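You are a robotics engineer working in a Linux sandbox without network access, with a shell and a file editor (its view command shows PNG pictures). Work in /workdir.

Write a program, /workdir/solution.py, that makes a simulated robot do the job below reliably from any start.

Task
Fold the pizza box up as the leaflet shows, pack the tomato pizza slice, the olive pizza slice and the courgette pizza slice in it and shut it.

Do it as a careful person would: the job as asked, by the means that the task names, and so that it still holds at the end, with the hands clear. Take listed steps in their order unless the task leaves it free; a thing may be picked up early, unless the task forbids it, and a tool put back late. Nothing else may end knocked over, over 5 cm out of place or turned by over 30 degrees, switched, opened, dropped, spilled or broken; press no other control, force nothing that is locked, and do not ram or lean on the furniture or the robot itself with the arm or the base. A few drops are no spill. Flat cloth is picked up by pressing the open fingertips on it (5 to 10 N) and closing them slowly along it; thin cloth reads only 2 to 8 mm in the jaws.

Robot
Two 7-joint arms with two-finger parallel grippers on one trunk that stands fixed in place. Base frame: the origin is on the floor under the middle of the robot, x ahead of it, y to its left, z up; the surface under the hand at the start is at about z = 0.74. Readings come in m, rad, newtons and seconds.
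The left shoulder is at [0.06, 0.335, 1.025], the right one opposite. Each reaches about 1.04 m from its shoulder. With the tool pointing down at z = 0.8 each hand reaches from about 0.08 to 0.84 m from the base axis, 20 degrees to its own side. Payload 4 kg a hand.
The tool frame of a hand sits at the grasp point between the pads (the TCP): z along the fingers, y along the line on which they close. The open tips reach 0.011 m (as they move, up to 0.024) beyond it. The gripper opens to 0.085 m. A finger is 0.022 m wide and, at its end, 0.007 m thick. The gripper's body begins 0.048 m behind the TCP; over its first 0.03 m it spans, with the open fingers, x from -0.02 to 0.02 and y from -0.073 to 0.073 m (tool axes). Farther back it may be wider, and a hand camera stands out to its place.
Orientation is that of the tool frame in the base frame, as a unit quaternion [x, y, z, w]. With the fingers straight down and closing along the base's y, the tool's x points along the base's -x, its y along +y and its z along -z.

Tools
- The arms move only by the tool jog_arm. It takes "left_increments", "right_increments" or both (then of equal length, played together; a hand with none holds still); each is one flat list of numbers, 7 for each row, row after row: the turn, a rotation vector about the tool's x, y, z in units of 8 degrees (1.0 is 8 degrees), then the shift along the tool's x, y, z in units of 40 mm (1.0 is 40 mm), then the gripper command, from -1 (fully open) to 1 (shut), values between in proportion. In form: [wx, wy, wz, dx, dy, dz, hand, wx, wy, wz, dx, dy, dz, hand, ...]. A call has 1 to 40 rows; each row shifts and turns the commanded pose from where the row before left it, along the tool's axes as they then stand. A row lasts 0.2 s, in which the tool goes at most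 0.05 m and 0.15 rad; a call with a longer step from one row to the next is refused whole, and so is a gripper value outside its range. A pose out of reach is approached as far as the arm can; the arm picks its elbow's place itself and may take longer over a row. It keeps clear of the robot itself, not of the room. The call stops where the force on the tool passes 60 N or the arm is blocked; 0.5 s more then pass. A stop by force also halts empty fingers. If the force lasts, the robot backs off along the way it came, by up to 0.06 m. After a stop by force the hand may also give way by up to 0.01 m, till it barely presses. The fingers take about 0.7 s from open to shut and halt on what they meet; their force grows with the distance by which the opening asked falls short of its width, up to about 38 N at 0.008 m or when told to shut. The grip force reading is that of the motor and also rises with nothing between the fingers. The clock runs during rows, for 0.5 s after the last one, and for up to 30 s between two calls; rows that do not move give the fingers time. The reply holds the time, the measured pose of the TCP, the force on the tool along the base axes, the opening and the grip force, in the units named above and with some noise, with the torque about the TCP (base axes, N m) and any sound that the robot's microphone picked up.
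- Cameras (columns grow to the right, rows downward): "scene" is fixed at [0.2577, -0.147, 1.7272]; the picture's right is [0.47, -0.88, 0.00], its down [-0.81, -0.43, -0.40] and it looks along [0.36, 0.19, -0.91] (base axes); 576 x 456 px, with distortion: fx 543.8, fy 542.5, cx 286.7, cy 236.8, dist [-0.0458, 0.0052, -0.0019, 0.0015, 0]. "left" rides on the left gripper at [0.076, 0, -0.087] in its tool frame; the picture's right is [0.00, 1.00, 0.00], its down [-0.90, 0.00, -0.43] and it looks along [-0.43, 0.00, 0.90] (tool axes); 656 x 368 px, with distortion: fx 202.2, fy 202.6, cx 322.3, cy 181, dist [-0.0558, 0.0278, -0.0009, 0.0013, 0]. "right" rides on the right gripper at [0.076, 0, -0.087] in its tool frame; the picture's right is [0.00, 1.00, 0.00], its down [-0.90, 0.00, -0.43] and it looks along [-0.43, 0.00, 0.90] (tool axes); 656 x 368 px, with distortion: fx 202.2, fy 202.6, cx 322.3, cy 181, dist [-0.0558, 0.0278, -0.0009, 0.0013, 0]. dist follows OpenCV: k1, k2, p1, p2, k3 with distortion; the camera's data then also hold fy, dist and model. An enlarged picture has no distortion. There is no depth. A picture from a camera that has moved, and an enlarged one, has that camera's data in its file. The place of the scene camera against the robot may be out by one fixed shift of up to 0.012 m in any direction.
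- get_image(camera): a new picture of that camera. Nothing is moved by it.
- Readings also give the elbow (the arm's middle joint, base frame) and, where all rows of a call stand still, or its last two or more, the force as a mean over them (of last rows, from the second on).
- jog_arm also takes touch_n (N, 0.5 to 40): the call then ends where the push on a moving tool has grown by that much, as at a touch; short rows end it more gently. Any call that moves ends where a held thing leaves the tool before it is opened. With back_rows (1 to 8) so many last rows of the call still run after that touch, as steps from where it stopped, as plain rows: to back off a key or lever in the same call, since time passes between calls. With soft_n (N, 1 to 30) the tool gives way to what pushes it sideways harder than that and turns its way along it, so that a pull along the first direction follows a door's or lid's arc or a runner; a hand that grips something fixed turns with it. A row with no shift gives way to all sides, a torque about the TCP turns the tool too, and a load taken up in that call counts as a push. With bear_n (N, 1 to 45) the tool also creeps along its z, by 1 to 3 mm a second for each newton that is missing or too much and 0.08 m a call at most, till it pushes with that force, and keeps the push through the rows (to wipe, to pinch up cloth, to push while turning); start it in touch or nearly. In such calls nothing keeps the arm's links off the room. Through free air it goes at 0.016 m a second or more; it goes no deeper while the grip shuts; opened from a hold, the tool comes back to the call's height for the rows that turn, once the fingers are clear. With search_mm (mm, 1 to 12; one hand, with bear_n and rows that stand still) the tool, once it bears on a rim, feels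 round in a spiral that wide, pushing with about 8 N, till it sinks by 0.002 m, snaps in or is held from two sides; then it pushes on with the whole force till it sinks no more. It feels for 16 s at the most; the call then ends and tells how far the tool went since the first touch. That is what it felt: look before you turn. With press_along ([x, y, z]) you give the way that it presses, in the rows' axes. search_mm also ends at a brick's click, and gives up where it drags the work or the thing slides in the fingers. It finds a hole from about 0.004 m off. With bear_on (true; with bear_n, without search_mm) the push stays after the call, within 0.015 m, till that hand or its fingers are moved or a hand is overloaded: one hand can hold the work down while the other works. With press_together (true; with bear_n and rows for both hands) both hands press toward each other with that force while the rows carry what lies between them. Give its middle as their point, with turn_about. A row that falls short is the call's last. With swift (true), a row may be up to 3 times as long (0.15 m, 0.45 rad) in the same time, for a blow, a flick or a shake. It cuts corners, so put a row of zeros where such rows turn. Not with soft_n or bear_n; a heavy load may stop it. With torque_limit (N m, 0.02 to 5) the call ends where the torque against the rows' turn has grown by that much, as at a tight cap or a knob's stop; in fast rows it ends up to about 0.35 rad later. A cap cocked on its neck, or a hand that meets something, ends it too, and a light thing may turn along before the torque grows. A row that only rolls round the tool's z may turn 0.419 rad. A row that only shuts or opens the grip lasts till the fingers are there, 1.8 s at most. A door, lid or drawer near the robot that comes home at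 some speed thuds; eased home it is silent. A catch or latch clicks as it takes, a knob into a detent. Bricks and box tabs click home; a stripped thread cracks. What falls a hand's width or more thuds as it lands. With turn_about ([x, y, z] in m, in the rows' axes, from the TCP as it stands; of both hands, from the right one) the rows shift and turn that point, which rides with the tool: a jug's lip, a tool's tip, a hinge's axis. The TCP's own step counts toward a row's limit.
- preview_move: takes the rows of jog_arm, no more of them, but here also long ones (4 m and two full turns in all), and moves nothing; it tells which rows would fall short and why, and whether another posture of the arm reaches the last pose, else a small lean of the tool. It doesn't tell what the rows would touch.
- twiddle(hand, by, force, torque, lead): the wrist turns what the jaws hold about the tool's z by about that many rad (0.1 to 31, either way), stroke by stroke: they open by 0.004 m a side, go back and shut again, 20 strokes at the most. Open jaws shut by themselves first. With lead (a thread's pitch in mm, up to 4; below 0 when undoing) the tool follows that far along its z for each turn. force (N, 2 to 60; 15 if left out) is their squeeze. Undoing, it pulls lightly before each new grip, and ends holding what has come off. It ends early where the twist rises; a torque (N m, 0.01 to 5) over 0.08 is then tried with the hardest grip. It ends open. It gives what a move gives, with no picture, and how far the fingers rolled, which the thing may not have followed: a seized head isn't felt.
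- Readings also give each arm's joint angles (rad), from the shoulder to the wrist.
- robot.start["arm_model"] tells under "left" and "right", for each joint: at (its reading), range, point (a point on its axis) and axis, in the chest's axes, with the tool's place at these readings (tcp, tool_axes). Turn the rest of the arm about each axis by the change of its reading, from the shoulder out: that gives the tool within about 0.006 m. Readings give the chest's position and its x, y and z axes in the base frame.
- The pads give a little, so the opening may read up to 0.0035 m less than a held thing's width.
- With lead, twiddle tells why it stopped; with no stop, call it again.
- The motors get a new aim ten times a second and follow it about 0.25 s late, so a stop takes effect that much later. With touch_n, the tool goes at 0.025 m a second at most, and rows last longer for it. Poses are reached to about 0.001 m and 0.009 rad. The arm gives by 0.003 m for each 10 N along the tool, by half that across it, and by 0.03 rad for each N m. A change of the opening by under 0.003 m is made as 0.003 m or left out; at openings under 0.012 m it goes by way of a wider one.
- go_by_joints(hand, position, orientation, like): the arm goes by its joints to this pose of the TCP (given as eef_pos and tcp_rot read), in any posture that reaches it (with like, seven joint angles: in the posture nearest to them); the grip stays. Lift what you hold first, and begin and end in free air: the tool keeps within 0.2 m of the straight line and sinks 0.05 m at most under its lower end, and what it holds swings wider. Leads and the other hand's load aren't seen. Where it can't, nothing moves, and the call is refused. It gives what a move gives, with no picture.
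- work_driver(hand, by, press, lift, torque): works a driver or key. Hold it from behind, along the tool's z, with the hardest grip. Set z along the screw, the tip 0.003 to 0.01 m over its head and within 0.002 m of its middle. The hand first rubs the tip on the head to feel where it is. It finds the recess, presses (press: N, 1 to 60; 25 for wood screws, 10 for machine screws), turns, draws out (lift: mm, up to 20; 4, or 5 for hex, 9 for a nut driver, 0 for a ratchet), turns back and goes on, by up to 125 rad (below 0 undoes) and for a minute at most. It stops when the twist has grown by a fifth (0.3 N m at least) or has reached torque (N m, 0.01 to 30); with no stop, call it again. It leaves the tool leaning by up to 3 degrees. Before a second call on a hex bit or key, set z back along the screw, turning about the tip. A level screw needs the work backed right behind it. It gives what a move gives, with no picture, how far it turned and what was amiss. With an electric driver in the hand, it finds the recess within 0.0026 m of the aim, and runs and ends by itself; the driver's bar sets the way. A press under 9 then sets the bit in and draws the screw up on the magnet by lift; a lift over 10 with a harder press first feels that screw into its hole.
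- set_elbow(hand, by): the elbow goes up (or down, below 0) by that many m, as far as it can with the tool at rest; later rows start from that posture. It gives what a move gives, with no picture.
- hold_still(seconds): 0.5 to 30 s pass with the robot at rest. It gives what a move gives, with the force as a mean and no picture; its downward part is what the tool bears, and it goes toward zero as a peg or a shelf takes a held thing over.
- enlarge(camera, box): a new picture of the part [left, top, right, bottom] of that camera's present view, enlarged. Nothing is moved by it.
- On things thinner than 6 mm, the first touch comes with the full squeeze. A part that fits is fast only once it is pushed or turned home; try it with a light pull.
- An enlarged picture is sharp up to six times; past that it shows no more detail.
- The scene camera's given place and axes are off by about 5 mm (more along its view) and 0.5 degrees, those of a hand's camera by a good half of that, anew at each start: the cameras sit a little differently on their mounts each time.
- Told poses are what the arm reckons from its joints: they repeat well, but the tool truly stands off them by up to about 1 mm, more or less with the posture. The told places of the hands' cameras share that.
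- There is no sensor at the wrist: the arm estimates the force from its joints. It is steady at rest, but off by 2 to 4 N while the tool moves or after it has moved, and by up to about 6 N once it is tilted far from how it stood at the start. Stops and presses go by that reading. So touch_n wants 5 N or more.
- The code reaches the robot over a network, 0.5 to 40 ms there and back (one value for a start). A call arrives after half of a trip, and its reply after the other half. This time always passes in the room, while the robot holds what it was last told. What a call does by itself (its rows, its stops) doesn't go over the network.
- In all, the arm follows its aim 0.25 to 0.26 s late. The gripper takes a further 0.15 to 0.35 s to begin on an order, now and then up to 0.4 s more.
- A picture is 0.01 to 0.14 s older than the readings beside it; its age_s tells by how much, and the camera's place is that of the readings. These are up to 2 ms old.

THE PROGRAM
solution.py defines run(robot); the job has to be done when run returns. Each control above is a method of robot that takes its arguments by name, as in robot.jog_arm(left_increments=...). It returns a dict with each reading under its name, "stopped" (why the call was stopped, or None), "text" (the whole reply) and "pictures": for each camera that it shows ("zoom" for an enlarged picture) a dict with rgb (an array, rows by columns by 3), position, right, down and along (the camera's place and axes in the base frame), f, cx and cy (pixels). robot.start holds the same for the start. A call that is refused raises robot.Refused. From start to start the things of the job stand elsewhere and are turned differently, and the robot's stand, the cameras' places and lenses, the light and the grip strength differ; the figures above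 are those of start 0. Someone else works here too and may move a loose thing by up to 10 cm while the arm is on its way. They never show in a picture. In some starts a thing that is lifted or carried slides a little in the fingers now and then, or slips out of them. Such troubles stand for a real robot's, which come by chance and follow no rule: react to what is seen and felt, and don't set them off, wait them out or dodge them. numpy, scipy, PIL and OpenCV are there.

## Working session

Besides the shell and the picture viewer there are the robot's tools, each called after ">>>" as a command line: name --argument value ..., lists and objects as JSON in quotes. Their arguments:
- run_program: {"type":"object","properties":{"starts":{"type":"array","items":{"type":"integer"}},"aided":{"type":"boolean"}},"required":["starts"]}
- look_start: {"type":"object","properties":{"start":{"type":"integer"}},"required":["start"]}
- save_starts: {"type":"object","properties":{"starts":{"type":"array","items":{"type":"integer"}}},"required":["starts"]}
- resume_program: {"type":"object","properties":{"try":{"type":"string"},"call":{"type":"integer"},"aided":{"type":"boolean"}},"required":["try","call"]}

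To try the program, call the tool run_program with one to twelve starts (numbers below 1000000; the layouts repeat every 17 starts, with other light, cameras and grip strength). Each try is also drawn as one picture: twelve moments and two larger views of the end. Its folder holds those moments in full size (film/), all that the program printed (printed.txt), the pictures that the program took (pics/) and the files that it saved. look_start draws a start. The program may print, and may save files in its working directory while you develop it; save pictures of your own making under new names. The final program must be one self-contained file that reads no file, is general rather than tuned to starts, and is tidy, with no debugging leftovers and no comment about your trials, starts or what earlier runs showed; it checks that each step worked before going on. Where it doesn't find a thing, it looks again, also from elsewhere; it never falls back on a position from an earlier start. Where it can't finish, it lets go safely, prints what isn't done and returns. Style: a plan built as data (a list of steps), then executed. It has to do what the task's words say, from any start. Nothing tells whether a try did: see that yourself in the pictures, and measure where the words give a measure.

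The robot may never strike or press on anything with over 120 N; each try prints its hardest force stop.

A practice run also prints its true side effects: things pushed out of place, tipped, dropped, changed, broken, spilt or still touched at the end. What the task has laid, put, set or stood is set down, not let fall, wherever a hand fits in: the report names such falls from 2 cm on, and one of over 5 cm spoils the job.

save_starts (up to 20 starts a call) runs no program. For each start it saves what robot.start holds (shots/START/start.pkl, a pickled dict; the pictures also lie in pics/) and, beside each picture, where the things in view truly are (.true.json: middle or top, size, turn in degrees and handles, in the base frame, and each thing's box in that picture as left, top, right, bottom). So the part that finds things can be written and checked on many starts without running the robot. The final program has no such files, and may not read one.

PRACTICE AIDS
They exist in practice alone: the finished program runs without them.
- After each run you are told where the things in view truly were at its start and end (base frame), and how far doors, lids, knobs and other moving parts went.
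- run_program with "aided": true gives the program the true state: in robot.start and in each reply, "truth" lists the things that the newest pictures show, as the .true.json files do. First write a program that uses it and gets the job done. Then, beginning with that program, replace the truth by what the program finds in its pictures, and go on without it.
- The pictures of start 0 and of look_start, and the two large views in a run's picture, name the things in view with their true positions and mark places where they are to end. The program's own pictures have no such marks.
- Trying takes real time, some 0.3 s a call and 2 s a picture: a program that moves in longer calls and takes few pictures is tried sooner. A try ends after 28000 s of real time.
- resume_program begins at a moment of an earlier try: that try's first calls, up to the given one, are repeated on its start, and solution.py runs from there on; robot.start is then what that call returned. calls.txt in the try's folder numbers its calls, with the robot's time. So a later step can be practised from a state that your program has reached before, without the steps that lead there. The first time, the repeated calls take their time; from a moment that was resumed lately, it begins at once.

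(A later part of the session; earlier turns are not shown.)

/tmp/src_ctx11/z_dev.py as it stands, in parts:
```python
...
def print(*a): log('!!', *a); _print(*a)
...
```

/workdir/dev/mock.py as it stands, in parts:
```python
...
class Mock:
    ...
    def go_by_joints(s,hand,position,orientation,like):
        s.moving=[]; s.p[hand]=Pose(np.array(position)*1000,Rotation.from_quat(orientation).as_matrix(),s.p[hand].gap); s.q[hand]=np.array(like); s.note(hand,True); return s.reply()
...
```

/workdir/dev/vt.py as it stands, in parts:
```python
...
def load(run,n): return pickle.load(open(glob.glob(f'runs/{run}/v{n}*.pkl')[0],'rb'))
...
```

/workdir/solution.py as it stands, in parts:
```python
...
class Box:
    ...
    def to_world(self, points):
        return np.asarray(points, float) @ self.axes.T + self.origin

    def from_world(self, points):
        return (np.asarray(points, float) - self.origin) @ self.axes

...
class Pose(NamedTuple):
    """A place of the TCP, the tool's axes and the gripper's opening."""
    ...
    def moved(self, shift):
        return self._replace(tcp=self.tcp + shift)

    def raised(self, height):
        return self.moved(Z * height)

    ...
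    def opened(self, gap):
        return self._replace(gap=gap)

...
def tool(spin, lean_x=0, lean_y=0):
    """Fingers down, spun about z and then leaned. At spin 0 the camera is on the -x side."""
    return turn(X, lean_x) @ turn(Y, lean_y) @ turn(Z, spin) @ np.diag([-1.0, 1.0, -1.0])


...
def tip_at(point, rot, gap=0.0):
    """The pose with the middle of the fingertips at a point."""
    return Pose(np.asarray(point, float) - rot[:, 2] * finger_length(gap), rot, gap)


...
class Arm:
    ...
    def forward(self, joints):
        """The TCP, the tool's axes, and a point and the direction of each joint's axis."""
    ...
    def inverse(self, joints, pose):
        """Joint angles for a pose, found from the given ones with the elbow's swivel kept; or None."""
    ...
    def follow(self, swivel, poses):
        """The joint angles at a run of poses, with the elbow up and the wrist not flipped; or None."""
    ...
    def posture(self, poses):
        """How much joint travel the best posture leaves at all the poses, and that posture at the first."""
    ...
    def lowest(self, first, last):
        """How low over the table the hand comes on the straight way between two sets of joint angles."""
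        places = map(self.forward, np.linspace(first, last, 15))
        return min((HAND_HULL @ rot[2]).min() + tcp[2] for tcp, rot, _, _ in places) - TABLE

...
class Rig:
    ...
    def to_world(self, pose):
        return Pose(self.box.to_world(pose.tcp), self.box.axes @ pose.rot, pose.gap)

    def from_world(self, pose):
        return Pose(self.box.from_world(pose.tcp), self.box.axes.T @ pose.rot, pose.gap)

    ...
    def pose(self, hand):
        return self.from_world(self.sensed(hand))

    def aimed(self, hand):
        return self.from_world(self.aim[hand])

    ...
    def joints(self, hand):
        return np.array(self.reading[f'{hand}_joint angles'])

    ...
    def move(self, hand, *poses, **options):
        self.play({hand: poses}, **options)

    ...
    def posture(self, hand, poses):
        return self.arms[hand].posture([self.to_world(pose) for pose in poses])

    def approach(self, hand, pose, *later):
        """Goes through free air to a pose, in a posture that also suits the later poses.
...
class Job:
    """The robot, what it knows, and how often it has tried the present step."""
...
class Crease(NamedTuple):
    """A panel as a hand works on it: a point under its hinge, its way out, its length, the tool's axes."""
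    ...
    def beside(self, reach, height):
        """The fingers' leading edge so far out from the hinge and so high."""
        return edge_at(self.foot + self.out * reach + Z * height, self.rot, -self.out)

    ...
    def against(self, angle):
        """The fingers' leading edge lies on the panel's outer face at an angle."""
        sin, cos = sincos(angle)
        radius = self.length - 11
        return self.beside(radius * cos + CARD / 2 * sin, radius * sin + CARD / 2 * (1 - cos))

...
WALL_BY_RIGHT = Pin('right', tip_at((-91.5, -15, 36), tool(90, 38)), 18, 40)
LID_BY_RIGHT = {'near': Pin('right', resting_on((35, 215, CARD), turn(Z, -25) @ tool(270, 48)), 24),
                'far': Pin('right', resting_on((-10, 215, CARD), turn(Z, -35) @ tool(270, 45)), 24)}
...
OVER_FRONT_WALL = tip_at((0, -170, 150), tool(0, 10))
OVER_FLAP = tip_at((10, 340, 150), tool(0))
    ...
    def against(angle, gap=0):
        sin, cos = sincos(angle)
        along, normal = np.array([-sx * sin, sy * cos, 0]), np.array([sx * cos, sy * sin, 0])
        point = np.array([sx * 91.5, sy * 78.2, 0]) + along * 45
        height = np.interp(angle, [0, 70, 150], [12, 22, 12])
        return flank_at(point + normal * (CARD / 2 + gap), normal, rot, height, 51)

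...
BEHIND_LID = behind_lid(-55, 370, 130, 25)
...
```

View /workdir/runs/073_start2033/film.png

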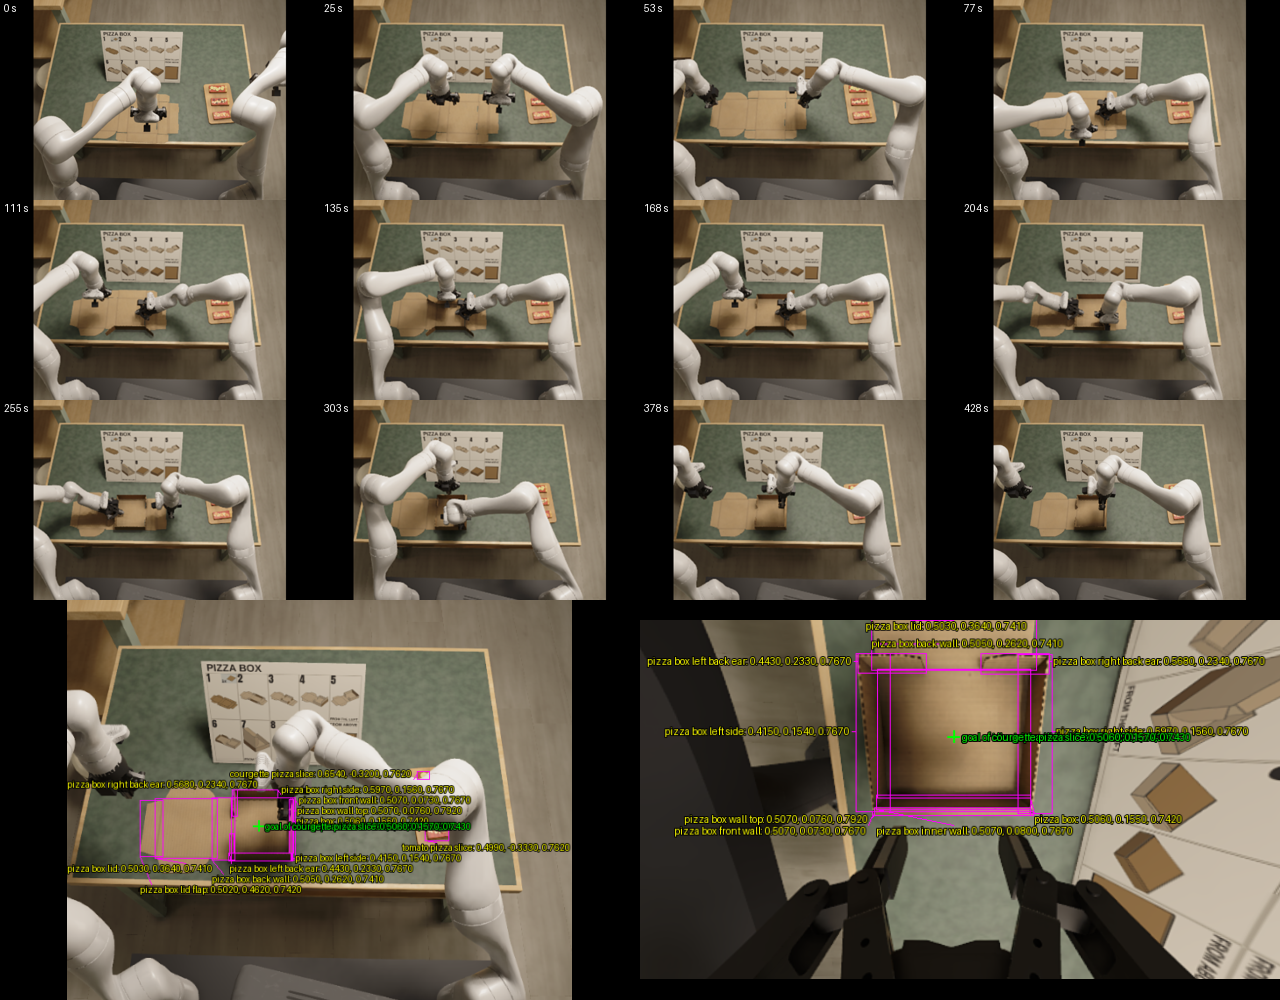

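```bash
cd /workdir; sed -n 135,170p runs/073_start2033/calls.txt; cat src/z_dev.py; cat dev/mock.py; cat dev/build.py
```

```text
135 304.3 s jog_arm
136 307.4 s jog_arm
137 309.9 s jog_arm
138 313.4 s jog_arm
139 315.4 s jog_arm
140 316.9 s jog_arm
141 318.4 s jog_arm
142 320.4 s jog_arm
143 323.3 s jog_arm
144 325.0 s jog_arm
145 325.9 s jog_arm
146 326.9 s jog_arm
147 328.0 s jog_arm
148 329.7 s jog_arm
149 330.6 s jog_arm
150 333.4 s jog_arm
151 334.7 s jog_arm
152 335.8 s jog_arm
153 337.4 s jog_arm
154 338.9 s jog_arm
155 340.0 s jog_arm
156 342.1 s jog_arm
157 342.1 s get_image
158 342.1 s get_image
159 350.1 s go_by_joints
160 356.6 s go_by_joints
161 361.6 s go_by_joints
162 363.1 s jog_arm
163 363.1 s get_image
164 363.1 s get_image
165 370.5 s go_by_joints
166 371.4 s jog_arm
167 377.9 s go_by_joints
168 378.8 s go_by_joints
169 378.8 s get_image
170 378.9 s get_image


# ================================================================ dev hooks
import pickle as _pk, sys as _sys, time as _time, base64 as _b64, traceback as _tb
_log = open('log.txt', 'a')
_print = print
def log(*a): _print(*a, file=_log, flush=True)
def print(*a): log('!!', *a); _print(*a)
def _f(v): return ','.join(f'{x:.0f}' for x in v)
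TRUE_NAMES = {n: 'pizza box ' + n.replace('near', 'left').replace('far', 'right').replace('wing', 'lid wing').replace('flap', 'lid flap') for n in PANELS}
def _short(n): return ''.join(w[0] for w in n.split()) if n not in ('flap', 'far wing') else n[:2] + n[-1]


class Proxy:
    def __init__(s, robot):
        s.r, s.Refused, s.start, s.n, s.T, s.now = robot, robot.Refused, dict(robot.start), 0, {}, {}
        s.shown, s.pics, s.last = {}, 0, robot.start
        s.note(robot.start)
    def note(s, r):
        if r.get('truth') is not None:
            s.now = {t['name']: t for t in r['truth']}; s.T.update(s.now)
    def __getattr__(s, name):
        def f(**k):
            s.n += 1
            r = getattr(s.r, name)(**k); s.note(r)
            if 'left_eef_pos' in r: s.last = r
            return r
        return f
    def truth(s):
        b = Box(); t = s.T.get('pizza box')
        if not t: return None
        b.origin[:2] = np.array(t['centre'][:2]) * 1000; b.yaw = t['yaw']
        pv = {'left side': (-91.5, 0), 'right side': (91.5, 0), 'front wall': (0, -81.5), 'back wall': (0, 81.5)}
        A, Q = [(0, 0)], [b.origin[:2].copy()]
        for k, v in pv.items():
            if 'pizza box ' + k in s.now: A.append(v); Q.append(np.array(s.now['pizza box ' + k]['pivot'][:2]) * 1000)
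        if len(A) > 3:
            A = np.array(A) @ [1, 1j]; Q = np.array(Q) @ [1, 1j]; z = np.vdot(A - A.mean(), Q - Q.mean()); z /= abs(z); c = Q.mean() - z * A.mean()
            b.origin[:2] = c.real, c.imag; b.yaw = float(np.degrees(np.angle(z)))
        for n in PANELS:
            if TRUE_NAMES[n] in s.T: b.angle[n] = s.T[TRUE_NAMES[n]]['now']
        return b
    def changes(s):
        b = s.truth()
        if b is None: return ''
        d = {_short(n): round(a) for n, a in b.angle.items()}; d['@'] = f'{_f(b.origin[:2])},{b.yaw:.0f}'
        if s.T['pizza box']['tilt']: d['@'] += f"t{s.T['pizza box']['tilt']}"
        for k in ('tomato', 'olive', 'courgette'):
            t = s.T.get(k + ' pizza slice')
            if t: d[k[:3]] = f"{_f(np.array(t['centre']) * 1000)},{t['yaw']:.0f},{t['tilt']}"
        o = ' '.join(f'{k}={v}' for k, v in d.items() if s.shown.get(k, 0) != v); s.shown.update(d); return o


_call = Rig.call
def _logged(self, control, **k):
    fr, where = _sys._getframe(1), []
    while fr and fr.f_code.co_name != '_perform':
        if 'self' not in fr.f_locals and fr.f_code.co_name not in ('perform', 'stand_by', 'roll'): where.append(f'{fr.f_code.co_name[:9]}:{fr.f_lineno}')
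        fr = fr.f_back
    aim = dict(self.aim)
    try:
        _call(self, control, **k)
    finally:
        r = self.reading; o = f"{self.robot.n} {r['clock']:.0f}s {where[0] if where else ''}{'' if control == 'jog_arm' else ' ' + control[:4]}"
        for h in HANDS:
            F = self.box.axes.T @ r[f'{h}_ft_force']; e = self.box.axes.T @ (self.sensed(h).tcp - aim[h].tcp)
            if f'{h}_increments' in k or k.get('hand') == h or (control == 'hold_still' and h == 'right' and r['right_opening'] > .02):
                o += f' {h[0].upper()}'
                if control == 'jog_arm' and (np.linalg.norm(e) > 1.5 or np.linalg.norm(F) > 4): o += f' e{_f(e)} F{_f(F)}'
                q = np.array(r[f'{h}_joint angles']); m = np.minimum(q - self.arms[h].low, self.arms[h].high - q)
                if m.min() < .12: o += f' q{m.argmin() + 1}!{m.min():.2f}'
                if r[f'{h}_finger_force'] > .5 and r[f'{h}_opening'] > .002: o += f" o{r[f'{h}_opening'] * 1000:.1f}/{r[f'{h}_finger_force']}"
        if r.get('heard'): o += f" HEARD {r['heard']}"
        log(o, '|', self.robot.changes())
        _pk.dump((self.robot.n, where, {a: b for a, b in r.items() if a not in ('pictures', 'text', 'truth', 'arm_model')}, {h: tuple(p) for h, p in aim.items()}, self.robot.now), open('data.pkl', 'ab'))
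    if HALT_AT and self.robot.n >= HALT_AT[0]:
        HALT_AT.pop(0); raise Halt('INJECTED')
Rig.call = _logged
_move = Rig.move
def _split(self, hand, *poses, **options):
    if _sys._getframe(1).f_code.co_name in SPLIT:
        for i in range(0, len(poses), SPLIT[_sys._getframe(1).f_code.co_name]): _move(self, hand, *poses[i:i + SPLIT[_sys._getframe(1).f_code.co_name]], **options)
    else: _move(self, hand, *poses, **options)
Rig.move = _split


def _diff(b, t, lim=2.0):
    if t is None: return ''
    o = t.from_world(b.origin)
    return f'ERR {o[0]:+.1f},{o[1]:+.1f},{b.yaw - t.yaw:+.1f} ' + ' '.join(f'{_short(n)}{b.angle[n] - t.angle[n]:+.0f}' for n in PANELS if abs(b.angle[n] - t.angle[n]) > lim)


_view, _look, _calibrate, _find_blank, _find_slices = Eyes.view, Eyes.look, Eyes.calibrate, Eyes.find_blank, find_slices
_PICS, _EYES = {}, []
def _save(s, tag, before, **more):
    robot = s.robot; t = robot.truth()
    _pk.dump(dict(tag=tag, n=robot.n, pictures=dict(_PICS), reading={k: v for k, v in s.rig.reading.items() if k not in ('pictures', 'text', 'truth', 'arm_model')},
                  truth=t and vars(t), belief=vars(before), after=vars(s.box), mounts=s.mounts, things=dict(robot.T), now=list(robot.now), **more), open(f'v{robot.n:03d}_{tag}.pkl', 'wb'))
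    _PICS.clear()
def _view2(s, hand):
    v = _view(s, hand); _PICS[hand] = v.picture; _EYES[:] = [s]
    by = _sys._getframe(1).f_code.co_name
    if by in ('hover_over_slice', 'spot_slice'): _save(s, 'slice', s.box)
    if by == 'still_lies':
        L = _sys._getframe(1).f_locals; _save(s, 'low', s.box, centre=L['centre'], heading=L['heading'])
        sc, _, pts = match_sauce(v, L['sauce'], 76, 2, [s.box.yaw + 90 + L['heading']]); b = np.unravel_index(sc.argmax(), sc.shape)
        log('  LOW', f"{sc[np.linalg.norm(pts - L['sauce'], axis=2) < 6].max():.2f} best {sc.max():.2f} at", _f((pts[b] - L['sauce']) @ turn(Z, s.box.yaw + L['heading'])))
    if by == 'note_grip': _save(s, 'grip', s.box)
    if by == 'slip':
        _save(s, 'held', s.box); h = s.rig.sensed('right')
        R = [cv2.minMaxLoc(cv2.matchTemplate(toppings(v, h, d, (62, 20)), s.gripped, cv2.TM_CCOEFF_NORMED)) for d in (0, 6, 18, 26, 40, 60)]
        log('  HELD', *[f'{r[1]:.2f}' for r in R], R[0][3][1] - 22, R[0][3][0] - 6)
    return v
_views = Eyes.views
def _views2(s):
    v = _views(s)
    by = _sys._getframe(1).f_code.co_name
    if by in ('survey', 'find_blank'): _save(s, by, s.box)
    return v
def _look2(s, bends=None):
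    before, t0 = s.box.varied(), _time.process_time()
    ok = _look(s, bends); t0 = _time.process_time() - t0
    e, n = support(s.box, s.latest) if ok else (np.ones(len(PANELS)), np.zeros(len(PANELS)))
    moved = before.from_world(s.box.origin)
    log(f'{s.robot.n} LOOK', '' if ok else 'LOST', f'{t0:.1f}s {e.sum():.0f}:{n.sum() / e.sum():.2f} moved {moved[0]:.1f},{moved[1]:.1f},{s.box.yaw - before.yaw:.1f}',
        *[f'{_short(k)}={s.box.angle[k]:.1f}({e[i]:.0f}:{n[i] / max(e[i], 1):.2f})' for i, k in enumerate(PANELS) if k in (bends or {})], _diff(s.box, s.robot.truth()))
    _save(s, 'look', before, bends=bends, ok=ok)
    return ok
def _calibrate2(s, far, views):
    _calibrate(s, far, views)
    log('CALIB', _f(s.box.origin), f'{s.box.yaw:.1f}', _diff(s.box, s.robot.truth()), 'edge', s.table.edge, 'best', s.table.best_place(s.box), 'loose', len(s.loose), {h: m.round(1).tolist() for h, m in s.mounts.items()})
def _find_blank2(s):
    v = _find_blank(s); log('BLANK', _f(s.box.origin), s.box.yaw, _diff(s.box, s.robot.truth())); return v
def find_slices(view, box):
    found = _find_slices(view, box); o = []
    for p in found:
        c = box.from_world(p.centre); o.append(f"{max(p.likeness, key=p.likeness.get)[:3]}@{_f(c)},{wrapped(p.yaw - box.yaw - 90, 180):.0f}")
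        T = [t for k, t in _EYES[0].robot.T.items() if k.endswith('slice')] if _EYES else []
        if T:
            t = min(T, key=lambda t: np.linalg.norm(np.array(t['centre']) * 1000 - p.centre)); d = (p.centre + 10 * Z - np.array(t['centre']) * 1000) @ turn(Z, t['yaw'])
            o[-1] += f"[{t['name'][:3]} {_f(d)},{wrapped(p.yaw - t['yaw'], 180):.0f}]"
    line = 'SLICES ' + ' '.join(o)
    if line != globals().get('_LASTS'): log(line)
    globals()['_LASTS'] = line
    return found
Eyes.view, Eyes.views, Eyes.look, Eyes.calibrate, Eyes.find_blank = _view2, _views2, _look2, _calibrate2, _find_blank2


def _state(job):
    h, e = job.rig.hold, job.eyes
    return dict(n=job.rig.robot.n, box=vars(job.box), aim={k: tuple(p) for k, p in job.rig.aim.items()}, hold=h and (h.pin.hand, tuple(h.pin.touch.tip), tuple(h.aim), h.give),
                mounts=e.mounts, loose=[tuple(p) for p in e.loose], table=e.table and vars(e.table), T=job.rig.robot.T,
                start={k: job.rig.robot.start[k] for k in ('arm_model', 'chest axes', 'chest position')})


_perform, _run = perform, run
def perform(job, step):
    if _sys._getframe(1).f_code.co_name != 'run':
        log('== 1 reslide'); return _perform(job, step)
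    index = _sys._getframe(1).f_locals['index']
    if RESUME and index < RESUME['index']: return True
    if index > LAST: return False
    if RESUME and index == RESUME['index']:
        R = RESUME; vars(job.box).update(R['box']); job.rig.aim = {k: Pose(*p) for k, p in R['aim'].items()}
        job.rig.hold = R['hold'] and Hold(min((BASE_BY_RIGHT, BASE_BY_LEFT, WALL_BY_RIGHT, *LID_BY_RIGHT.values()), key=lambda p: np.linalg.norm(p.touch.tip - R['hold'][1])), Pose(*R['hold'][2]), R['hold'][3])
        job.eyes.mounts, job.eyes.loose = R['mounts'], [Slice(*p) for p in R['loose']]; job.eyes.table = Table.__new__(Table); vars(job.eyes.table).update(R['table'])
        job.eyes.look()
    _pk.dump(dict(_state(job), index=index), open(f'state{index:02d}.pkl', 'wb'))
    globals()['TRIES'] = globals()['HALTS'] = ONCE or TRIES
    log(f'== {index} {step.name} (call {job.rig.robot.n})')
    ok = _perform(job, step)
    _pk.dump(dict(_state(job), index=index + ok), open(f'state{index + 1 if ok else 99:02d}.pkl', 'wb'))
    return ok


def run(robot):
    proxy = Proxy(robot)
    if RESUME:
        proxy.start.update(RESUME['start']); proxy.n = RESUME['n']; proxy.T = {**RESUME['T'], **proxy.now}
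    try:
        _run(proxy)
    except Exception:
        log(_tb.format_exc()); raise
    log('cpu', round(_time.process_time()))
"""kinematic mock: runs the whole plan without physics; flags joint limits"""
exec(open('/workdir/dev/vt.py').read())
import json,re
class Refused(Exception): pass
class Mock:
    Refused=Refused
    def __init__(s,n):
        s.start=pickle.load(open(f'shots/{n}/start.pkl','rb')); s.r={k:v for k,v in s.start.items()}; s.r['stopped']=None
        s.arms={h:Arm(s.start,h) for h in HANDS}; s.q={h:s.arms[h].home.copy() for h in HANDS}; s.p={h:sensed(s.start,h) for h in HANDS}
        d=json.load(open(glob.glob(f'shots/{n}/pics/*scene.true.json')[0])); d=d if isinstance(d,list) else d['things']; s.T={t['name']:t for t in d}
        s.slices={k:Slice(np.array(s.T[k+' pizza slice']['centre'])*1000-10*Z,s.T[k+' pizza slice']['yaw'],{o:float(o==k) for o in SLOTS}) for k in SLOTS}
        s.held=None; s.worst={}; s.t=0; s.n=0
    def note(s,h,ok):
        a=s.arms[h]; m=np.minimum(s.q[h]-a.low,a.high-s.q[h]); v=m.min() if ok else -9
        key=(STEP[0],h[0].upper())
        if v<s.worst.get(key,(.1,))[0]: s.worst[key]=(round(v,2),m.argmin()+1)
    def reply(s):
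        s.n+=1
        for h in HANDS:
            p=s.p[h]; gap=p.gap; f=0
            if h=='right':
                if gap>41 and s.held:
                    k=s.held; s.slices[k]=s.slices[k]._replace(centre=p.tip-4.5*Z,yaw=np.degrees(np.arctan2(p.rot[1,1],p.rot[0,1]))+90); s.held=None
                near=[k for k,c in s.slices.items() if np.linalg.norm(c.centre-p.tip)<12]
                if 20<gap<40 and near and not s.held: s.held=near[0]
                if s.held: gap,f=38,4
            fake=4*Z if sys._getframe(5).f_code.co_name=='lift_edge' and h in s.moving else 0
            s.r.update({f'{h}_eef_pos':(p.tcp+fake)/1000,f'{h}_tcp_rot':Rotation.from_matrix(p.rot).as_quat(),f'{h}_opening':gap/1000,f'{h}_finger_force':f,f'{h}_joint angles':s.q[h]})
        s.r['heard']='click, click'
        return dict(s.r)
    def jog_arm(s,**k):
        s.moving=[h for h in HANDS if f'{h}_increments' in k]
        for h in s.moving:
            rows=np.reshape(k[f'{h}_increments'],(-1,7)); assert len(rows)<=40
            for r in rows:
                assert np.linalg.norm(r[:3])*np.radians(8)<=.15 and np.linalg.norm(r[3:6])*40<=50 and abs(r[6])<=1,r
                p=s.p[h]; s.p[h]=Pose(p.tcp+p.rot@r[3:6]*40,p.rot@cv2.Rodrigues(np.radians(r[:3]*8))[0],(1-r[6])/2*85)
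                q=s.arms[h].inverse(s.q[h],s.p[h])
                if q is not None: s.q[h]=q
                s.note(h,q is not None)
        return s.reply()
    def go_by_joints(s,hand,position,orientation,like):
        s.moving=[]; s.p[hand]=Pose(np.array(position)*1000,Rotation.from_quat(orientation).as_matrix(),s.p[hand].gap); s.q[hand]=np.array(like); s.note(hand,True); return s.reply()
    def hold_still(s,seconds): s.moving=[]; return s.reply()
STEP=[0]; Rig.holds=lambda s,pin: s.hold is not None and s.hold.pin is pin
RealEyes=Eyes
class Eyes(RealEyes):
    def view(s,hand): return None
    def note_grip(s): pass
    def still_lies(s,c,h): return True
    def slip(s):
        assert s.robot.held; return 0.0
    def find_blank(s):
        t=s.robot.T['pizza box']; s.box.origin[:2]=np.array(t['centre'][:2])*1000; s.box.yaw=t['yaw']
        return [View(s.robot.start['pictures'][h],np.zeros(6)) for h in ('left','right','scene')]
    def calibrate(s,far,views):
        s.table=Table.__new__(Table); s.table.edge=400; s.table.taken=np.zeros(MAP_POINTS.shape[:2],np.float32); s.loose=list(s.robot.slices.values())
    def look(s,bends=None):
        s.box.angle.update(bends or {}); s.latest=[None,None]
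        if STEP[0]==20 and bends is not None:
            for k,x in (('tomato',55),('olive',-55)): s.robot.slices[k]=s.robot.slices[k]._replace(centre=s.box.to_world((x,2,3)))
        return True
def find_slices(view,box): return list(M.slices.values())
_perform=perform
def perform(job,step):
    STEP[0]=sys._getframe(1).f_locals.get('index',STEP[0]); return _perform(job,step)
_hov=hover_over_slice
def hover_over_slice(job,kind):
    t=time.time(); c,g=_hov(job,kind); print(f'   {g.heading:.0f} {g.leans} {time.time()-t:.1f}s',end=''); return c,g
_low=Arm.lowest
def low(s,a,b):
    v=_low(s,a,b)
    if v<80: print(f' [{STEP[0]}:{v:.0f}]',end='')
    return v
Arm.lowest=low
for n in map(int,sys.argv[1:]):
    M=Mock(n); run(M); print(n,M.n,'calls',' '.join(f'{a}{b}:{v[0]}(q{v[1]})' for (a,b),v in M.worst.items()),flush=True)
"""build.py aided|watch|final [last=N] [from=RUN:STEP] [zoom=0]"""
import sys,glob,pickle,base64,zlib,os
os.chdir('/workdir')
mode=sys.argv[1]; o=dict(a.split('=') for a in sys.argv[2:])
parts=[open(f).read().rstrip('\n') for f in sorted(glob.glob('src/[a-d]*.py'))]
s='\n\n\n'.join(parts)+'\n'
if mode!='final':
    s+=f"\nMODE={mode!r}; LAST={o.get('last',99)}; ZOOM={o.get('zoom',1)}; ONCE={o.get('once',0)}; SPLIT={ {k[:-1]:int(k[-1]) for k in o.get('split','').split(',') if k} }; RESUME=None\n"
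    if 'from' in o:
        r,i=o['from'].split(':'); d=glob.glob(f'runs/{r}*')[0]; b=open(f'{d}/state{int(i):02d}.pkl','rb').read()
        s+=f"import pickle,zlib,base64\nRESUME=pickle.loads(zlib.decompress(base64.b64decode({base64.b64encode(zlib.compress(b))!r})))\n"
        print('resume',os.path.basename(d),'call',pickle.loads(b)['n'])
    s+=f"HALT_AT=[{o.get('halt','')}]\n"+open('src/z_dev.py').read()
    if 'extra' in o: s+=open(o['extra']).read()
open('solution.py','w').write(s); compile(s,'solution.py','exec')
```

```bash
cd /workdir; cat dev/gb.py; cat dev/clr.py; cat dev/mockr.py; grep -l "refused" runs/*/printed.txt runs/*/log.txt 2>/dev/null; ls runs | tail -40
```

```text
"""gb.py RUNGLOB: lowest hand point on the joint-linear path of each go_by_joints"""
exec(open('/workdir/dev/vt.py').read())
H=np.array([(x,sy*y,z) for sy in (1,-1) for x,y,z in ((11,7,24),(-11,7,24),(20,63,-48),(-20,63,-48),(97,17,-87),(97,17,-122),(-60,15,-87))],float)
worst={}
for d in sorted(glob.glob(f'runs/{sys.argv[1]}*')):
    S=pickle.load(open(sorted(glob.glob(d+'/state*.pkl'))[0],'rb')); arms={h:Arm(S['start'],h) for h in HANDS}
    L={int(l.split()[0]):l for l in open(d+'/log.txt') if l[:1].isdigit() and 'LOOK' not in l}; step={}; cur=0
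    for l in open(d+'/log.txt'):
        if l.startswith('=='): cur=int(l.split()[1])
        elif l[:1].isdigit(): step[int(l.split()[0])]=cur
    f=open(d+'/data.pkl','rb'); prev=None
    while True:
        try: n,w,r,aim,now=pickle.load(f)
        except EOFError: break
        if prev and 'go_b' in L.get(n,''):
            h='left' if 'go_b L' in L[n] else 'right'; a,b=np.array(prev[h+'_joint angles']),np.array(r[h+'_joint angles'])
            zs=[]
            for t in np.linspace(0,1,25):
                tcp,rot,_,_=arms[h].forward(a+(b-a)*t); P=H@rot.T+tcp; zs.append(P[:,2].min()-740)
            k=(step[n],w[0].split(':')[0],h[0]); v=(round(min(zs)),round(zs[0]),round(zs[-1]),d[-4:],n,round(r['clock']-prev['clock'],1))
            worst.setdefault(k,[]).append(v)
        prev=r
for k,v in sorted(worst.items()):
    if min(v)[0]<95: print(k,len(v),sorted(v)[:2])
print([v for v in worst[(17,'hold_down','r')]])
"""clr.py RUNGLOB: clearance of the hands from the leaflet (all calls) and from the box (go_by_joints paths)"""
exec(open('/workdir/dev/vt.py').read())
import json
from scipy.spatial import cKDTree
H=np.array([(x,sy*y,z) for sy in (1,-1) for x,y,z in ((11,7,24),(-11,7,24),(11,14,0),(-11,14,0),(20,63,-48),(-20,63,-48),(97,17,-87),(97,17,-122),(60,17,-87),(-60,15,-87),(-60,15,-137),(30,30,-180),(-30,30,-180),(40,40,-260),(-40,40,-260))],float)
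def cloud(b):
    fr=b.frames(); return placed(fr,RIM_PANEL,RIM_POINT)
WB,WL={},{}
for d in sorted(glob.glob(f'runs/{sys.argv[1]}*')):
    n0=int(d.split('start')[1])%17; T={}
    for f in glob.glob(f'shots/{n0}/pics/*.true.json'):
        j=json.load(open(f)); j=j if isinstance(j,list) else j['things']; T.update({t['name']:t for t in j})
    lf=T.get('box leaflet')
    S=pickle.load(open(sorted(glob.glob(d+'/state*.pkl'))[0],'rb')); arms={h:Arm(S['start'],h) for h in HANDS}
    L={int(l.split()[0]):l for l in open(d+'/log.txt') if l[:1].isdigit() and 'LOOK' not in l}; step={}; cur=0
    for l in open(d+'/log.txt'):
        if l.startswith('=='): cur=int(l.split()[1])
        elif l[:1].isdigit(): step[int(l.split()[0])]=cur
    B={int(os.path.basename(f)[1:4]):f for f in glob.glob(d+'/v*_look.pkl')}; cache={}
    f=open(d+'/data.pkl','rb'); prev=None
    while True:
        try: n,w,r,aim,now=pickle.load(f)
        except EOFError: break
        for h in HANDS if prev else ():
            a,b=np.array(prev[h+'_joint angles']),np.array(r[h+'_joint angles'])
            if np.abs(a-b).max()<.01: continue
            gb='go_b' in L.get(n,''); P=[]
            for t in np.linspace(0,1,25) if gb else (1,):
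                tcp,rot,_,_=arms[h].forward(a+(b-a)*t); P.append(H@rot.T+tcp)
            P=np.concatenate(P); k=(step[n],w[0].split(':')[0],h[0],'gb' if gb else '')
            if lf:
                q=(P-np.array(lf['centre'])*1000)@turn(Z,lf['yaw']); dist=np.linalg.norm(np.maximum(np.abs(q)-np.array(lf['size'])*500,0),axis=1).min()
                WL.setdefault(k,[]).append((round(dist),d[-4:]))
            m=[x for x in B if x<=n]
            if gb and m and step[n]!=12:
                if max(m) not in cache: cache[max(m)]=cKDTree(cloud(mkbox(pickle.load(open(B[max(m)],'rb'))['after'])))
                WB.setdefault(k,[]).append((round(cache[max(m)].query(P)[0].min()),d[-4:]))
        prev=r
print('box',*[(k,sorted(v)[:3]) for k,v in sorted(WB.items()) if min(v)[0]<50],sep='\n')
print('leaflet',*[(k,sorted(v)[:3]) for k,v in sorted(WL.items()) if min(v)[0]<40],sep='\n')
"""mockr.py FIRST COUNT: kinematic dry runs on random layouts"""
import sys,io,contextlib
A=sys.argv[1:]; sys.argv=sys.argv[:1]
exec(open('/workdir/dev/mock.py').read())
for i in range(int(A[0]),int(A[0])+int(A[1])):
    g=np.random.default_rng(i); M=Mock(i%17)
    M.T['pizza box']=dict(centre=[g.uniform(.46,.69),g.uniform(-.03,.32),.741],yaw=g.uniform(-38,38))
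    c=np.array([g.uniform(470,800),g.uniform(-400,-120),752]); yaw=g.uniform(-180,180)
    M.slices={k:Slice(c+turn(Z,yaw)@(0,78*j,0),yaw+g.uniform(-4,4),{o:float(o==k) for o in SLOTS}) for k,j in zip(SLOTS,(-1,0,1))}
    far=max(np.linalg.norm(p.centre[:2]) for p in M.slices.values()); o=io.StringIO()
    with contextlib.redirect_stdout(o): run(M)
    msg=sorted({l[l.index(':')-18:] if l.index(':')>18 else l[:60] for l in re.sub(r' \[\d+:-?\d+\]|   -?\d+ \([-0-9, ]*\) [0-9.]*s','',o.getvalue()).split('\n') if ':' in l})
    w=' '.join(f'{a}{b}:{v[0]}(q{v[1]})' for (a,b),v in M.worst.items() if v[0]<.05)
    if msg or w: print(i,np.round(np.array(M.T['pizza box']['centre'][:2])*1000),round(M.T['pizza box']['yaw']),c[:2].round(),round(yaw),'far',round(far),w,[m[:70] for m in msg],flush=True)
runs/068_start2007/printed.txt
runs/073_start2030/printed.txt
runs/073_start2033/printed.txt
runs/073_start2036/printed.txt
runs/073_start2037/printed.txt
runs/068_start2007/log.txt
067_start23
068_start2006
068_start2007
068_start2008
068_start2009
068_start2010
068_start2011
068_start2012
068_start2013
068_start2014
068_start2015
068_start2016
068_start2017
069_start2010
070_start2018
070_start2019
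070_start2020
070_start2021
070_start2022
070_start2023
070_start2024
070_start2025
070_start2026
070_start2027
070_start2028
070_start2029
071_start2018
072_start2018
073_start2030
073_start2031
073_start2032
073_start2033
073_start2034
073_start2035
073_start2036
073_start2037
073_start2038
073_start2039
073_start2040
073_start2041
```

```bash
cd /workdir; cat > dev/p1.py <<'EOF'

def run(robot):
    job = Job(robot); rig, box = job.rig, job.box
    out = open('log.txt', 'w')
    def log(*a): print(*a, file=out, flush=True)
    def raw(hand, pose, like):
        goal = rig.to_world(pose)
        k = dict(hand=hand, position=list(goal.tcp / 1000), orientation=list(Rotation.from_matrix(goal.rot).as_quat()))
        if like is not None: k['like'] = list(like)
        try: rig.reading = robot.go_by_joints(**k)
        except robot.Refused as e: return False
        rig.aim[hand] = goal.opened(rig.aim[hand].gap); return True
    def probe(tag, hand, pose, later, other):
        q0 = rig.joints(hand); p0 = rig.aimed(hand); arm = rig.arms[hand]
        _, j = rig.posture(hand, (pose, *later)); low = arm.lowest(q0, j); lift = max(80 - low, 0)
        try:
            rig.approach(hand, pose, *later); log(tag, 'ok', f'low {low:.0f} sw {q0[2]:.2f}->{j[2]:.2f} got {rig.joints(hand)[2]:.2f}'); return
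        except Halt as e:
            log(tag, 'REFUSED', f'low {low:.0f}', 'from', q0.round(2), 'to', j.round(2), e)
        q1, p1 = rig.joints(hand), rig.aimed(hand)
        def back():
            if not raw(hand, p1, q1): log('   cannot go back')
        res = []
        ok = raw(hand, pose.raised(lift), j); res.append(f'again:{ok}')
        if ok: back()
        for sw in arm.SWIVELS:
            path = arm.follow(sw, [rig.to_world(pose.raised(lift))])
            if path is None: res.append(f'{sw}:none'); continue
            ok = raw(hand, pose.raised(lift), path[0]); res.append(f'{sw}:{ok}' + (f'({rig.joints(hand)[2]:.2f})' if ok else ''))
            if ok: back()
        for up in (0, 30, 60):
            ok = raw(hand, pose.raised(up), arm.inverse(j, rig.to_world(pose.raised(up)))); res.append(f'up{up}:{ok}')
            if ok: back()
        tcp, rot, _, _ = arm.forward((q1 + j) / 2); mid = rig.from_world(Pose(tcp, rot))
        ok = raw(hand, mid, (q1 + j) / 2); res.append(f'mid:{ok}')
        if ok:
            ok = raw(hand, pose.raised(lift), j); res.append(f'then:{ok}'); back()
        o = rig.aimed(other); rig.move(other, o.moved((0, 100, 0)))
        ok = raw(hand, pose.raised(lift), j); res.append(f'otheraway:{ok}')
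        if ok: back()
        rig.move(other, o)
        log('   ', *res)
    for x, y, yaw in ((506, 155, 1), (517, 155, 1), (517, 171, 0), (500, 170, 0), (500, 130, 2), (510, 175, 3)):
        box.origin[:2] = x, y; box.yaw = yaw; log('== box', x, y, yaw)
        try:
            rig.approach('right', OVER_FRONT_WALL); rig.approach('left', tip_at((0, 100, 160), tool(180)))
            crease = Crease(np.array([-87, 222, 0]), -X, 43.4, tool(0))
            rig.approach('left', tip_at(OVER_FLAP.tip, tool(0)), crease.beside(52, 0), crease.against(150))
            pin = LID_BY_RIGHT['near']; probe('near', 'right', pin.touch.raised(100), [pin.touch], 'left')
            rig.approach('left', tip_at(OVER_FLAP.tip, tool(180)))
            pin = LID_BY_RIGHT['far']; probe('far', 'right', pin.touch.raised(100), [pin.touch], 'left')
            rig.approach('left', BEHIND_LID)
            pin = WALL_BY_RIGHT; probe('wall', 'right', pin.touch.opened(40).raised(120), [pin.touch], 'left')
        except Halt as e: log('HALT', e)
EOF
python3 dev/build.py final; cat dev/p1.py >> solution.py
```

```text
(no output)
```

>>> run_program --starts '[2033]' --aided true

```text
start 2033: the program ran to its end; ended at 402 s after 116 calls; force stops 0; side effects: none; picture: runs/074_start2033/film.png
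truly, at the start (base frame, m): pizza box middle [0.489, 0.09, 0.741], turned -1.0 degrees; tomato pizza slice middle [0.499, -0.333, 0.762], turned -82.0 degrees; pizza box inside top [0.489, 0.092, 0.743], turned -1.0 degrees; olive pizza slice middle [0.576, -0.326, 0.762], turned -88.0 degrees; courgette pizza slice middle [0.654, -0.32, 0.762], turned -89.0 degrees; pizza box left side middle [0.372, 0.093, 0.741], turned to 0.0 degrees (shut 90.0, open 0.0); pizza box left front ear middle [0.37, -0.015, 0.741], turned to -0.0 degrees (shut 90.0, open 0.0); pizza box front wall middle [0.487, -0.017, 0.741], turned to -0.0 degrees (shut 90.0, open 0.0); pizza box wall top middle [0.486, -0.046, 0.741], turned to -0.0 degrees (shut 90.0, open 0.0); pizza box left back ear middle [0.375, 0.199, 0.741], turned to 0.0 degrees (shut 90.0, open 0.0); pizza box inner wall middle [0.485, -0.075, 0.741], turned to -0.0 degrees (shut 90.0, open 0.0); pizza board middle [0.576, -0.326, 0.746], turned -85.0 degrees; pizza box back wall middle [0.492, 0.197, 0.741], turned to -0.0 degrees (shut 90.0, open 0.0); pizza box right side middle [0.606, 0.087, 0.741], turned to 0.0 degrees (shut 90.0, open 0.0); pizza box right front ear middle [0.604, -0.02, 0.741], turned to -0.0 degrees (shut 90.0, open 0.0); pizza box left lid wing middle [0.387, 0.305, 0.741], turned to 0.0 degrees (shut 90.0, open 0.0)
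truly, at the end (base frame, m): pizza box middle [0.489, 0.09, 0.741], turned -1.0 degrees; tomato pizza slice middle [0.499, -0.333, 0.762], turned -82.0 degrees; pizza box inside top [0.489, 0.092, 0.743], turned -1.0 degrees; olive pizza slice middle [0.576, -0.326, 0.762], turned -88.0 degrees; courgette pizza slice middle [0.654, -0.32, 0.762], turned -89.0 degrees; pizza box left side middle [0.372, 0.093, 0.741], turned to 0.0 degrees (shut 90.0, open 0.0); pizza box left back ear middle [0.375, 0.199, 0.741], turned to 0.0 degrees (shut 90.0, open 0.0); pizza box back wall middle [0.492, 0.197, 0.741], turned to -0.0 degrees (shut 90.0, open 0.0); pizza box lid flap middle [0.496, 0.397, 0.741], turned to 0.0 degrees (shut 90.0, open 0.0); pizza box left front ear middle [0.37, -0.015, 0.741], turned to -0.0 degrees (shut 90.0, open 0.0); pizza box left lid wing middle [0.387, 0.305, 0.741], turned to 0.0 degrees (shut 90.0, open 0.0); pizza box front wall middle [0.487, -0.017, 0.741], turned to -0.0 degrees (shut 90.0, open 0.0); pizza box lid middle [0.494, 0.299, 0.741], turned to 0.0 degrees (shut 90.0, open 0.0); pizza box right side middle [0.606, 0.087, 0.741], turned to 0.0 degrees (shut 90.0, open 0.0); pizza box right back ear middle [0.609, 0.194, 0.741], turned to 0.0 degrees (shut 90.0, open 0.0); pizza box wall top middle [0.486, -0.046, 0.741], turned to -0.0 degrees (shut 90.0, open 0.0)
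truly, parts that move: pizza box left side turns from 90 (shut) to 0 (open) degrees: 0 at the start, 0 to 0 on the way, 0 at the end; pizza box left front ear turns from 90 (shut) to 0 (open) degrees: -0 at the start, -0 to -0 on the way, -0 at the end; pizza box front wall turns from 90 (shut) to 0 (open) degrees: -0 at the start, -0 to -0 on the way, -0 at the end; pizza box wall top turns from 90 (shut) to 0 (open) degrees: -0 at the start, -0 to -0 on the way, -0 at the end; pizza box left back ear turns from 90 (shut) to 0 (open) degrees: 0 at the start, 0 to 0 on the way, 0 at the end; pizza box inner wall turns from 90 (shut) to 0 (open) degrees: -0 at the start, -0 to -0 on the way, -0 at the end; pizza box back wall turns from 90 (shut) to 0 (open) degrees: -0 at the start, -0 to -0 on the way, -0 at the end; pizza box right side turns from 90 (shut) to 0 (open) degrees: 0 at the start, 0 to 0 on the way, 0 at the end
```

```bash
cd /workdir; cat runs/074_start2033/log.txt | cut -c1-260; cat runs/068_start2007/printed.txt; grep -B6 -A6 refused runs/068_start2007/log.txt | cut -c1-200
```

```text
== box 506 155 1
near REFUSED low 75 from [ 0.21  0.68 -0.54  1.45  0.22  0.99  2.42] to [ 0.43  1.36 -1.3   1.19  1.76  0.67 -0.68] go_by_joints was refused: it found no way there; nothing moved
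    again:False -1.3:False -1.0:False -0.75:False -0.5:False -0.25:False 0.0:False up0:False up30:False up60:False mid:True then:False otheraway:True
far ok low 96 sw -0.57->-0.75 got -0.70
wall ok low 44 sw -0.70->0.00 got 0.04
== box 517 155 1
near REFUSED low 76 from [ 0.2   0.7  -0.54  1.4   0.23  1.02  2.43] to [ 0.43  1.36 -1.3   1.15  1.73  0.67 -0.63] go_by_joints was refused: it found no way there; nothing moved
    again:False -1.3:False -1.0:False -0.75:False -0.5:False -0.25:False 0.0:False up0:False up30:False up60:False mid:True then:False otheraway:True
far ok low 95 sw -0.56->-0.75 got -0.70
wall ok low 46 sw -0.70->0.00 got -0.00
== box 517 171 0
near REFUSED low 80 from [ 0.24  0.71 -0.53  1.38  0.22  1.02  2.4 ] to [ 0.48  1.37 -1.3   1.08  1.72  0.68 -0.62] go_by_joints was refused: it found no way there; nothing moved
HALT the left arm fell short
== box 500 170 0
near ok low 76 sw -0.51->-1.30 got -1.23
far ok low 90 sw -1.23->-0.75 got -0.71
wall ok low 45 sw -0.71->0.00 got 0.00
== box 500 130 2
near ok low 68 sw -0.54->-1.30 got -1.23
far ok low 89 sw -1.23->-0.75 got -0.72
wall ok low 38 sw -0.72->0.00 got 0.05
== box 510 175 3
near ok low 76 sw -0.50->-1.30 got -1.23
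far ok low 92 sw -1.22->-0.75 got -0.70
wall ok low 46 sw -0.70->0.00 got 0.03
lift the lid off the table: go_by_joints was refused: it found no way there; nothing moved
224 LOOK  0.4s 320:0.78 moved -0.6,-0.5,-0.1 flp=51.4(124:0.79) 
== 17 lift the lid off the table (call 224)
225 484s lift_lid:1407 go_b L | 
226 485s hold_down:1104 R | 
227 486s hold_down:1104 R e1,1,-0 F1,-4,-2 | 
228 486s hold_down:1104 go_b R | 
!! lift the lid off the table: go_by_joints was refused: it found no way there; nothing moved
229 490s run:1800 go_b L | 
230 496s run:1800 go_b R | 
231 497s run:1800 R | 
233 LOOK  0.4s 891:0.73 moved -0.2,0.6,-0.5 l=0.6(64:0.84) 
== 1 reslide
234 502s lift_lid:1407 go_b L | 
```

```bash
cd /workdir; python3 - <<'EOF'
exec(open('/workdir/dev/vt.py').read())
for d in sorted(glob.glob('runs/068_start20*')+glob.glob('runs/070_*')):
    L=[l for l in open(d+'/log.txt')]
    i=[k for k,l in enumerate(L) if l.startswith('== 17')][0]
    n=[int(l.split()[0]) for l in L[i:i+8] if 'go_b R' in l][0]
    f=open(d+'/data.pkl','rb'); D={}
    while True:
        try: m,w,r,aim,now=pickle.load(f); D[m]=r
        except EOFError: break
    S=pickle.load(open(d+'/state17.pkl','rb'))
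    a,b=D[n-1],D[n]
    print(d[-4:],S['box']['origin'][:2].round(),round(S['box']['yaw'],1),np.round(a['right_joint angles'],2),np.round(b['right_joint angles'],2),round(b['clock']-a['clock'],1), np.round(a['left_joint angles'],2) if '2007' in d else '')
EOF
grep -n "" runs/073_start2030/calls.txt | sed -n 218,238p
```

```text
2006 [514. 133.] 0.4 [ 0.7  1.  -0.7  1.3  1.6  0.5 -1.2] [ 0.5  0.5 -0.   1.8 -1.   0.7 -1.3] 8.1 
2007 [558. 172.] 0.3 [ 0.6  1.2 -0.9  1.   1.5  0.6 -0.9] [ 0.6  1.2 -0.9  1.   1.5  0.6 -0.9] 0.0 [-0.9  0.8 -0.5  1.3  0.   1.3 -1. ]
2008 [511.  83.] 0.1 [ 0.5  1.1 -0.9  1.5  1.8  0.6 -1.3] [ 0.5  0.5 -0.   1.9 -1.   0.7 -1.2] 9.0 
2009 [514. 167.] 1.0 [ 0.7  1.1 -0.7  1.2  1.4  0.5 -1.1] [ 0.6  0.6 -0.   1.8 -1.   0.7 -1.4] 7.8 
2010 [521. 146.] 0.5 [ 0.7  1.1 -0.7  1.3  1.5  0.5 -1.1] [ 0.6  0.6 -0.   1.8 -1.   0.7 -1.4] 7.9 
2011 [556. 154.] 0.2 [ 0.6  1.2 -1.   1.1  1.6  0.6 -0.9] [ 0.5  0.6 -0.   1.7 -0.9  0.7 -1.4] 8.1 
2012 [558. 153.] 0.7 [ 0.6  1.2 -1.   1.1  1.6  0.6 -0.9] [ 0.5  0.6 -0.   1.7 -0.9  0.7 -1.4] 8.7 
2013 [517. 156.] 0.2 [ 0.7  1.1 -0.7  1.2  1.5  0.5 -1.1] [ 0.6  0.6 -0.   1.8 -1.   0.6 -1.4] 7.8 
2014 [536. 158.] -0.2 [ 0.7  1.1 -0.7  1.2  1.4  0.5 -1. ] [ 0.6  0.6 -0.   1.7 -1.   0.7 -1.4] 7.6 
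2015 [532. 152.] -0.5 [ 0.7  1.1 -0.7  1.2  1.4  0.5 -1. ] [ 0.6  0.6 -0.   1.8 -1.   0.7 -1.4] 7.7 
2016 [515. 129.] -0.6 [ 0.7  1.  -0.7  1.3  1.6  0.5 -1.2] [ 0.6  0.5 -0.   1.9 -1.   0.6 -1.3] 8.2 
2017 [516. 154.] 0.0 [ 0.7  1.1 -0.7  1.2  1.5  0.5 -1.1] [ 0.6  0.6 -0.   1.8 -1.   0.6 -1.4] 7.9 
2018 [559. 149.] 1.5 [ 0.6  1.2 -1.   1.1  1.6  0.6 -0.9] [ 0.6  0.6 -0.   1.7 -0.9  0.7 -1.4] 7.9 
2019 [518. 169.] 0.4 [ 0.7  1.1 -0.7  1.2  1.4  0.5 -1. ] [ 0.7  0.6  0.   1.7 -1.   0.6 -1.4] 7.7 
2020 [514. 157.] -0.0 [ 0.7  1.1 -0.7  1.2  1.5  0.5 -1.1] [ 0.6  0.6 -0.   1.8 -1.   0.6 -1.4] 7.9 
2021 [534. 150.] 1.6 [ 0.6  1.2 -1.   1.2  1.7  0.6 -1. ] [ 0.6  0.6 -0.   1.7 -1.   0.7 -1.4] 8.2 
2022 [559. 158.] 0.6 [ 0.6  1.2 -1.   1.1  1.6  0.6 -0.9] [ 0.6  0.6 -0.   1.6 -0.9  0.7 -1.5] 7.9 
2023 [516. 134.] 0.8 [ 0.7  1.  -0.7  1.3  1.5  0.4 -1.2] [ 0.6  0.6 -0.   1.8 -1.   0.7 -1.3] 8.2 
2024 [558. 172.] 0.4 [ 0.6  1.2 -1.   1.1  1.6  0.7 -0.9] [ 0.6  0.7 -0.   1.6 -0.9  0.7 -1.5] 7.9 
2025 [520. 120.] -1.4 [ 0.6  1.  -0.7  1.4  1.6  0.5 -1.2] [ 0.6  0.5 -0.   1.9 -1.   0.6 -1.3] 8.3 
2026 [518. 162.] 1.0 [ 0.7  1.1 -0.7  1.2  1.4  0.5 -1.1] [ 0.6  0.6 -0.   1.8 -1.   0.6 -1.4] 7.7 
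2027 [516. 146.] 0.8 [ 0.7  1.  -0.7  1.3  1.5  0.5 -1.1] [ 0.6  0.6 -0.   1.8 -1.   0.6 -1.4] 8.1 
2028 [552. 153.] 0.1 [ 0.6  1.2 -1.   1.1  1.6  0.6 -1. ] [ 0.6  0.6 -0.   1.7 -0.9  0.7 -1.4] 8.1 
2029 [560. 153.] 0.9 [ 0.6  1.2 -1.   1.1  1.6  0.6 -0.9] [ 0.6  0.6 -0.   1.6 -0.9  0.7 -1.4] 7.9 
218:218 468.0 s jog_arm
219:219 474.0 s jog_arm
220:220 477.2 s jog_arm
221:221 479.9 s jog_arm
222:222 481.4 s jog_arm
223:223 483.9 s jog_arm
224:224 485.3 s jog_arm
225:225 486.4 s jog_arm
226:226 486.4 s get_image
227:227 486.4 s get_image
228:228 489.1 s go_by_joints
229:229 490.6 s jog_arm
230:230 491.9 s jog_arm
231:231 493.6 s jog_arm
232:232 497.3 s go_by_joints
233:233 502.9 s go_by_joints
234:234 504.6 s jog_arm
235:235 504.6 s get_image
236:236 504.6 s get_image
237:237 509.6 s go_by_joints
238:238 516.4 s go_by_joints
```

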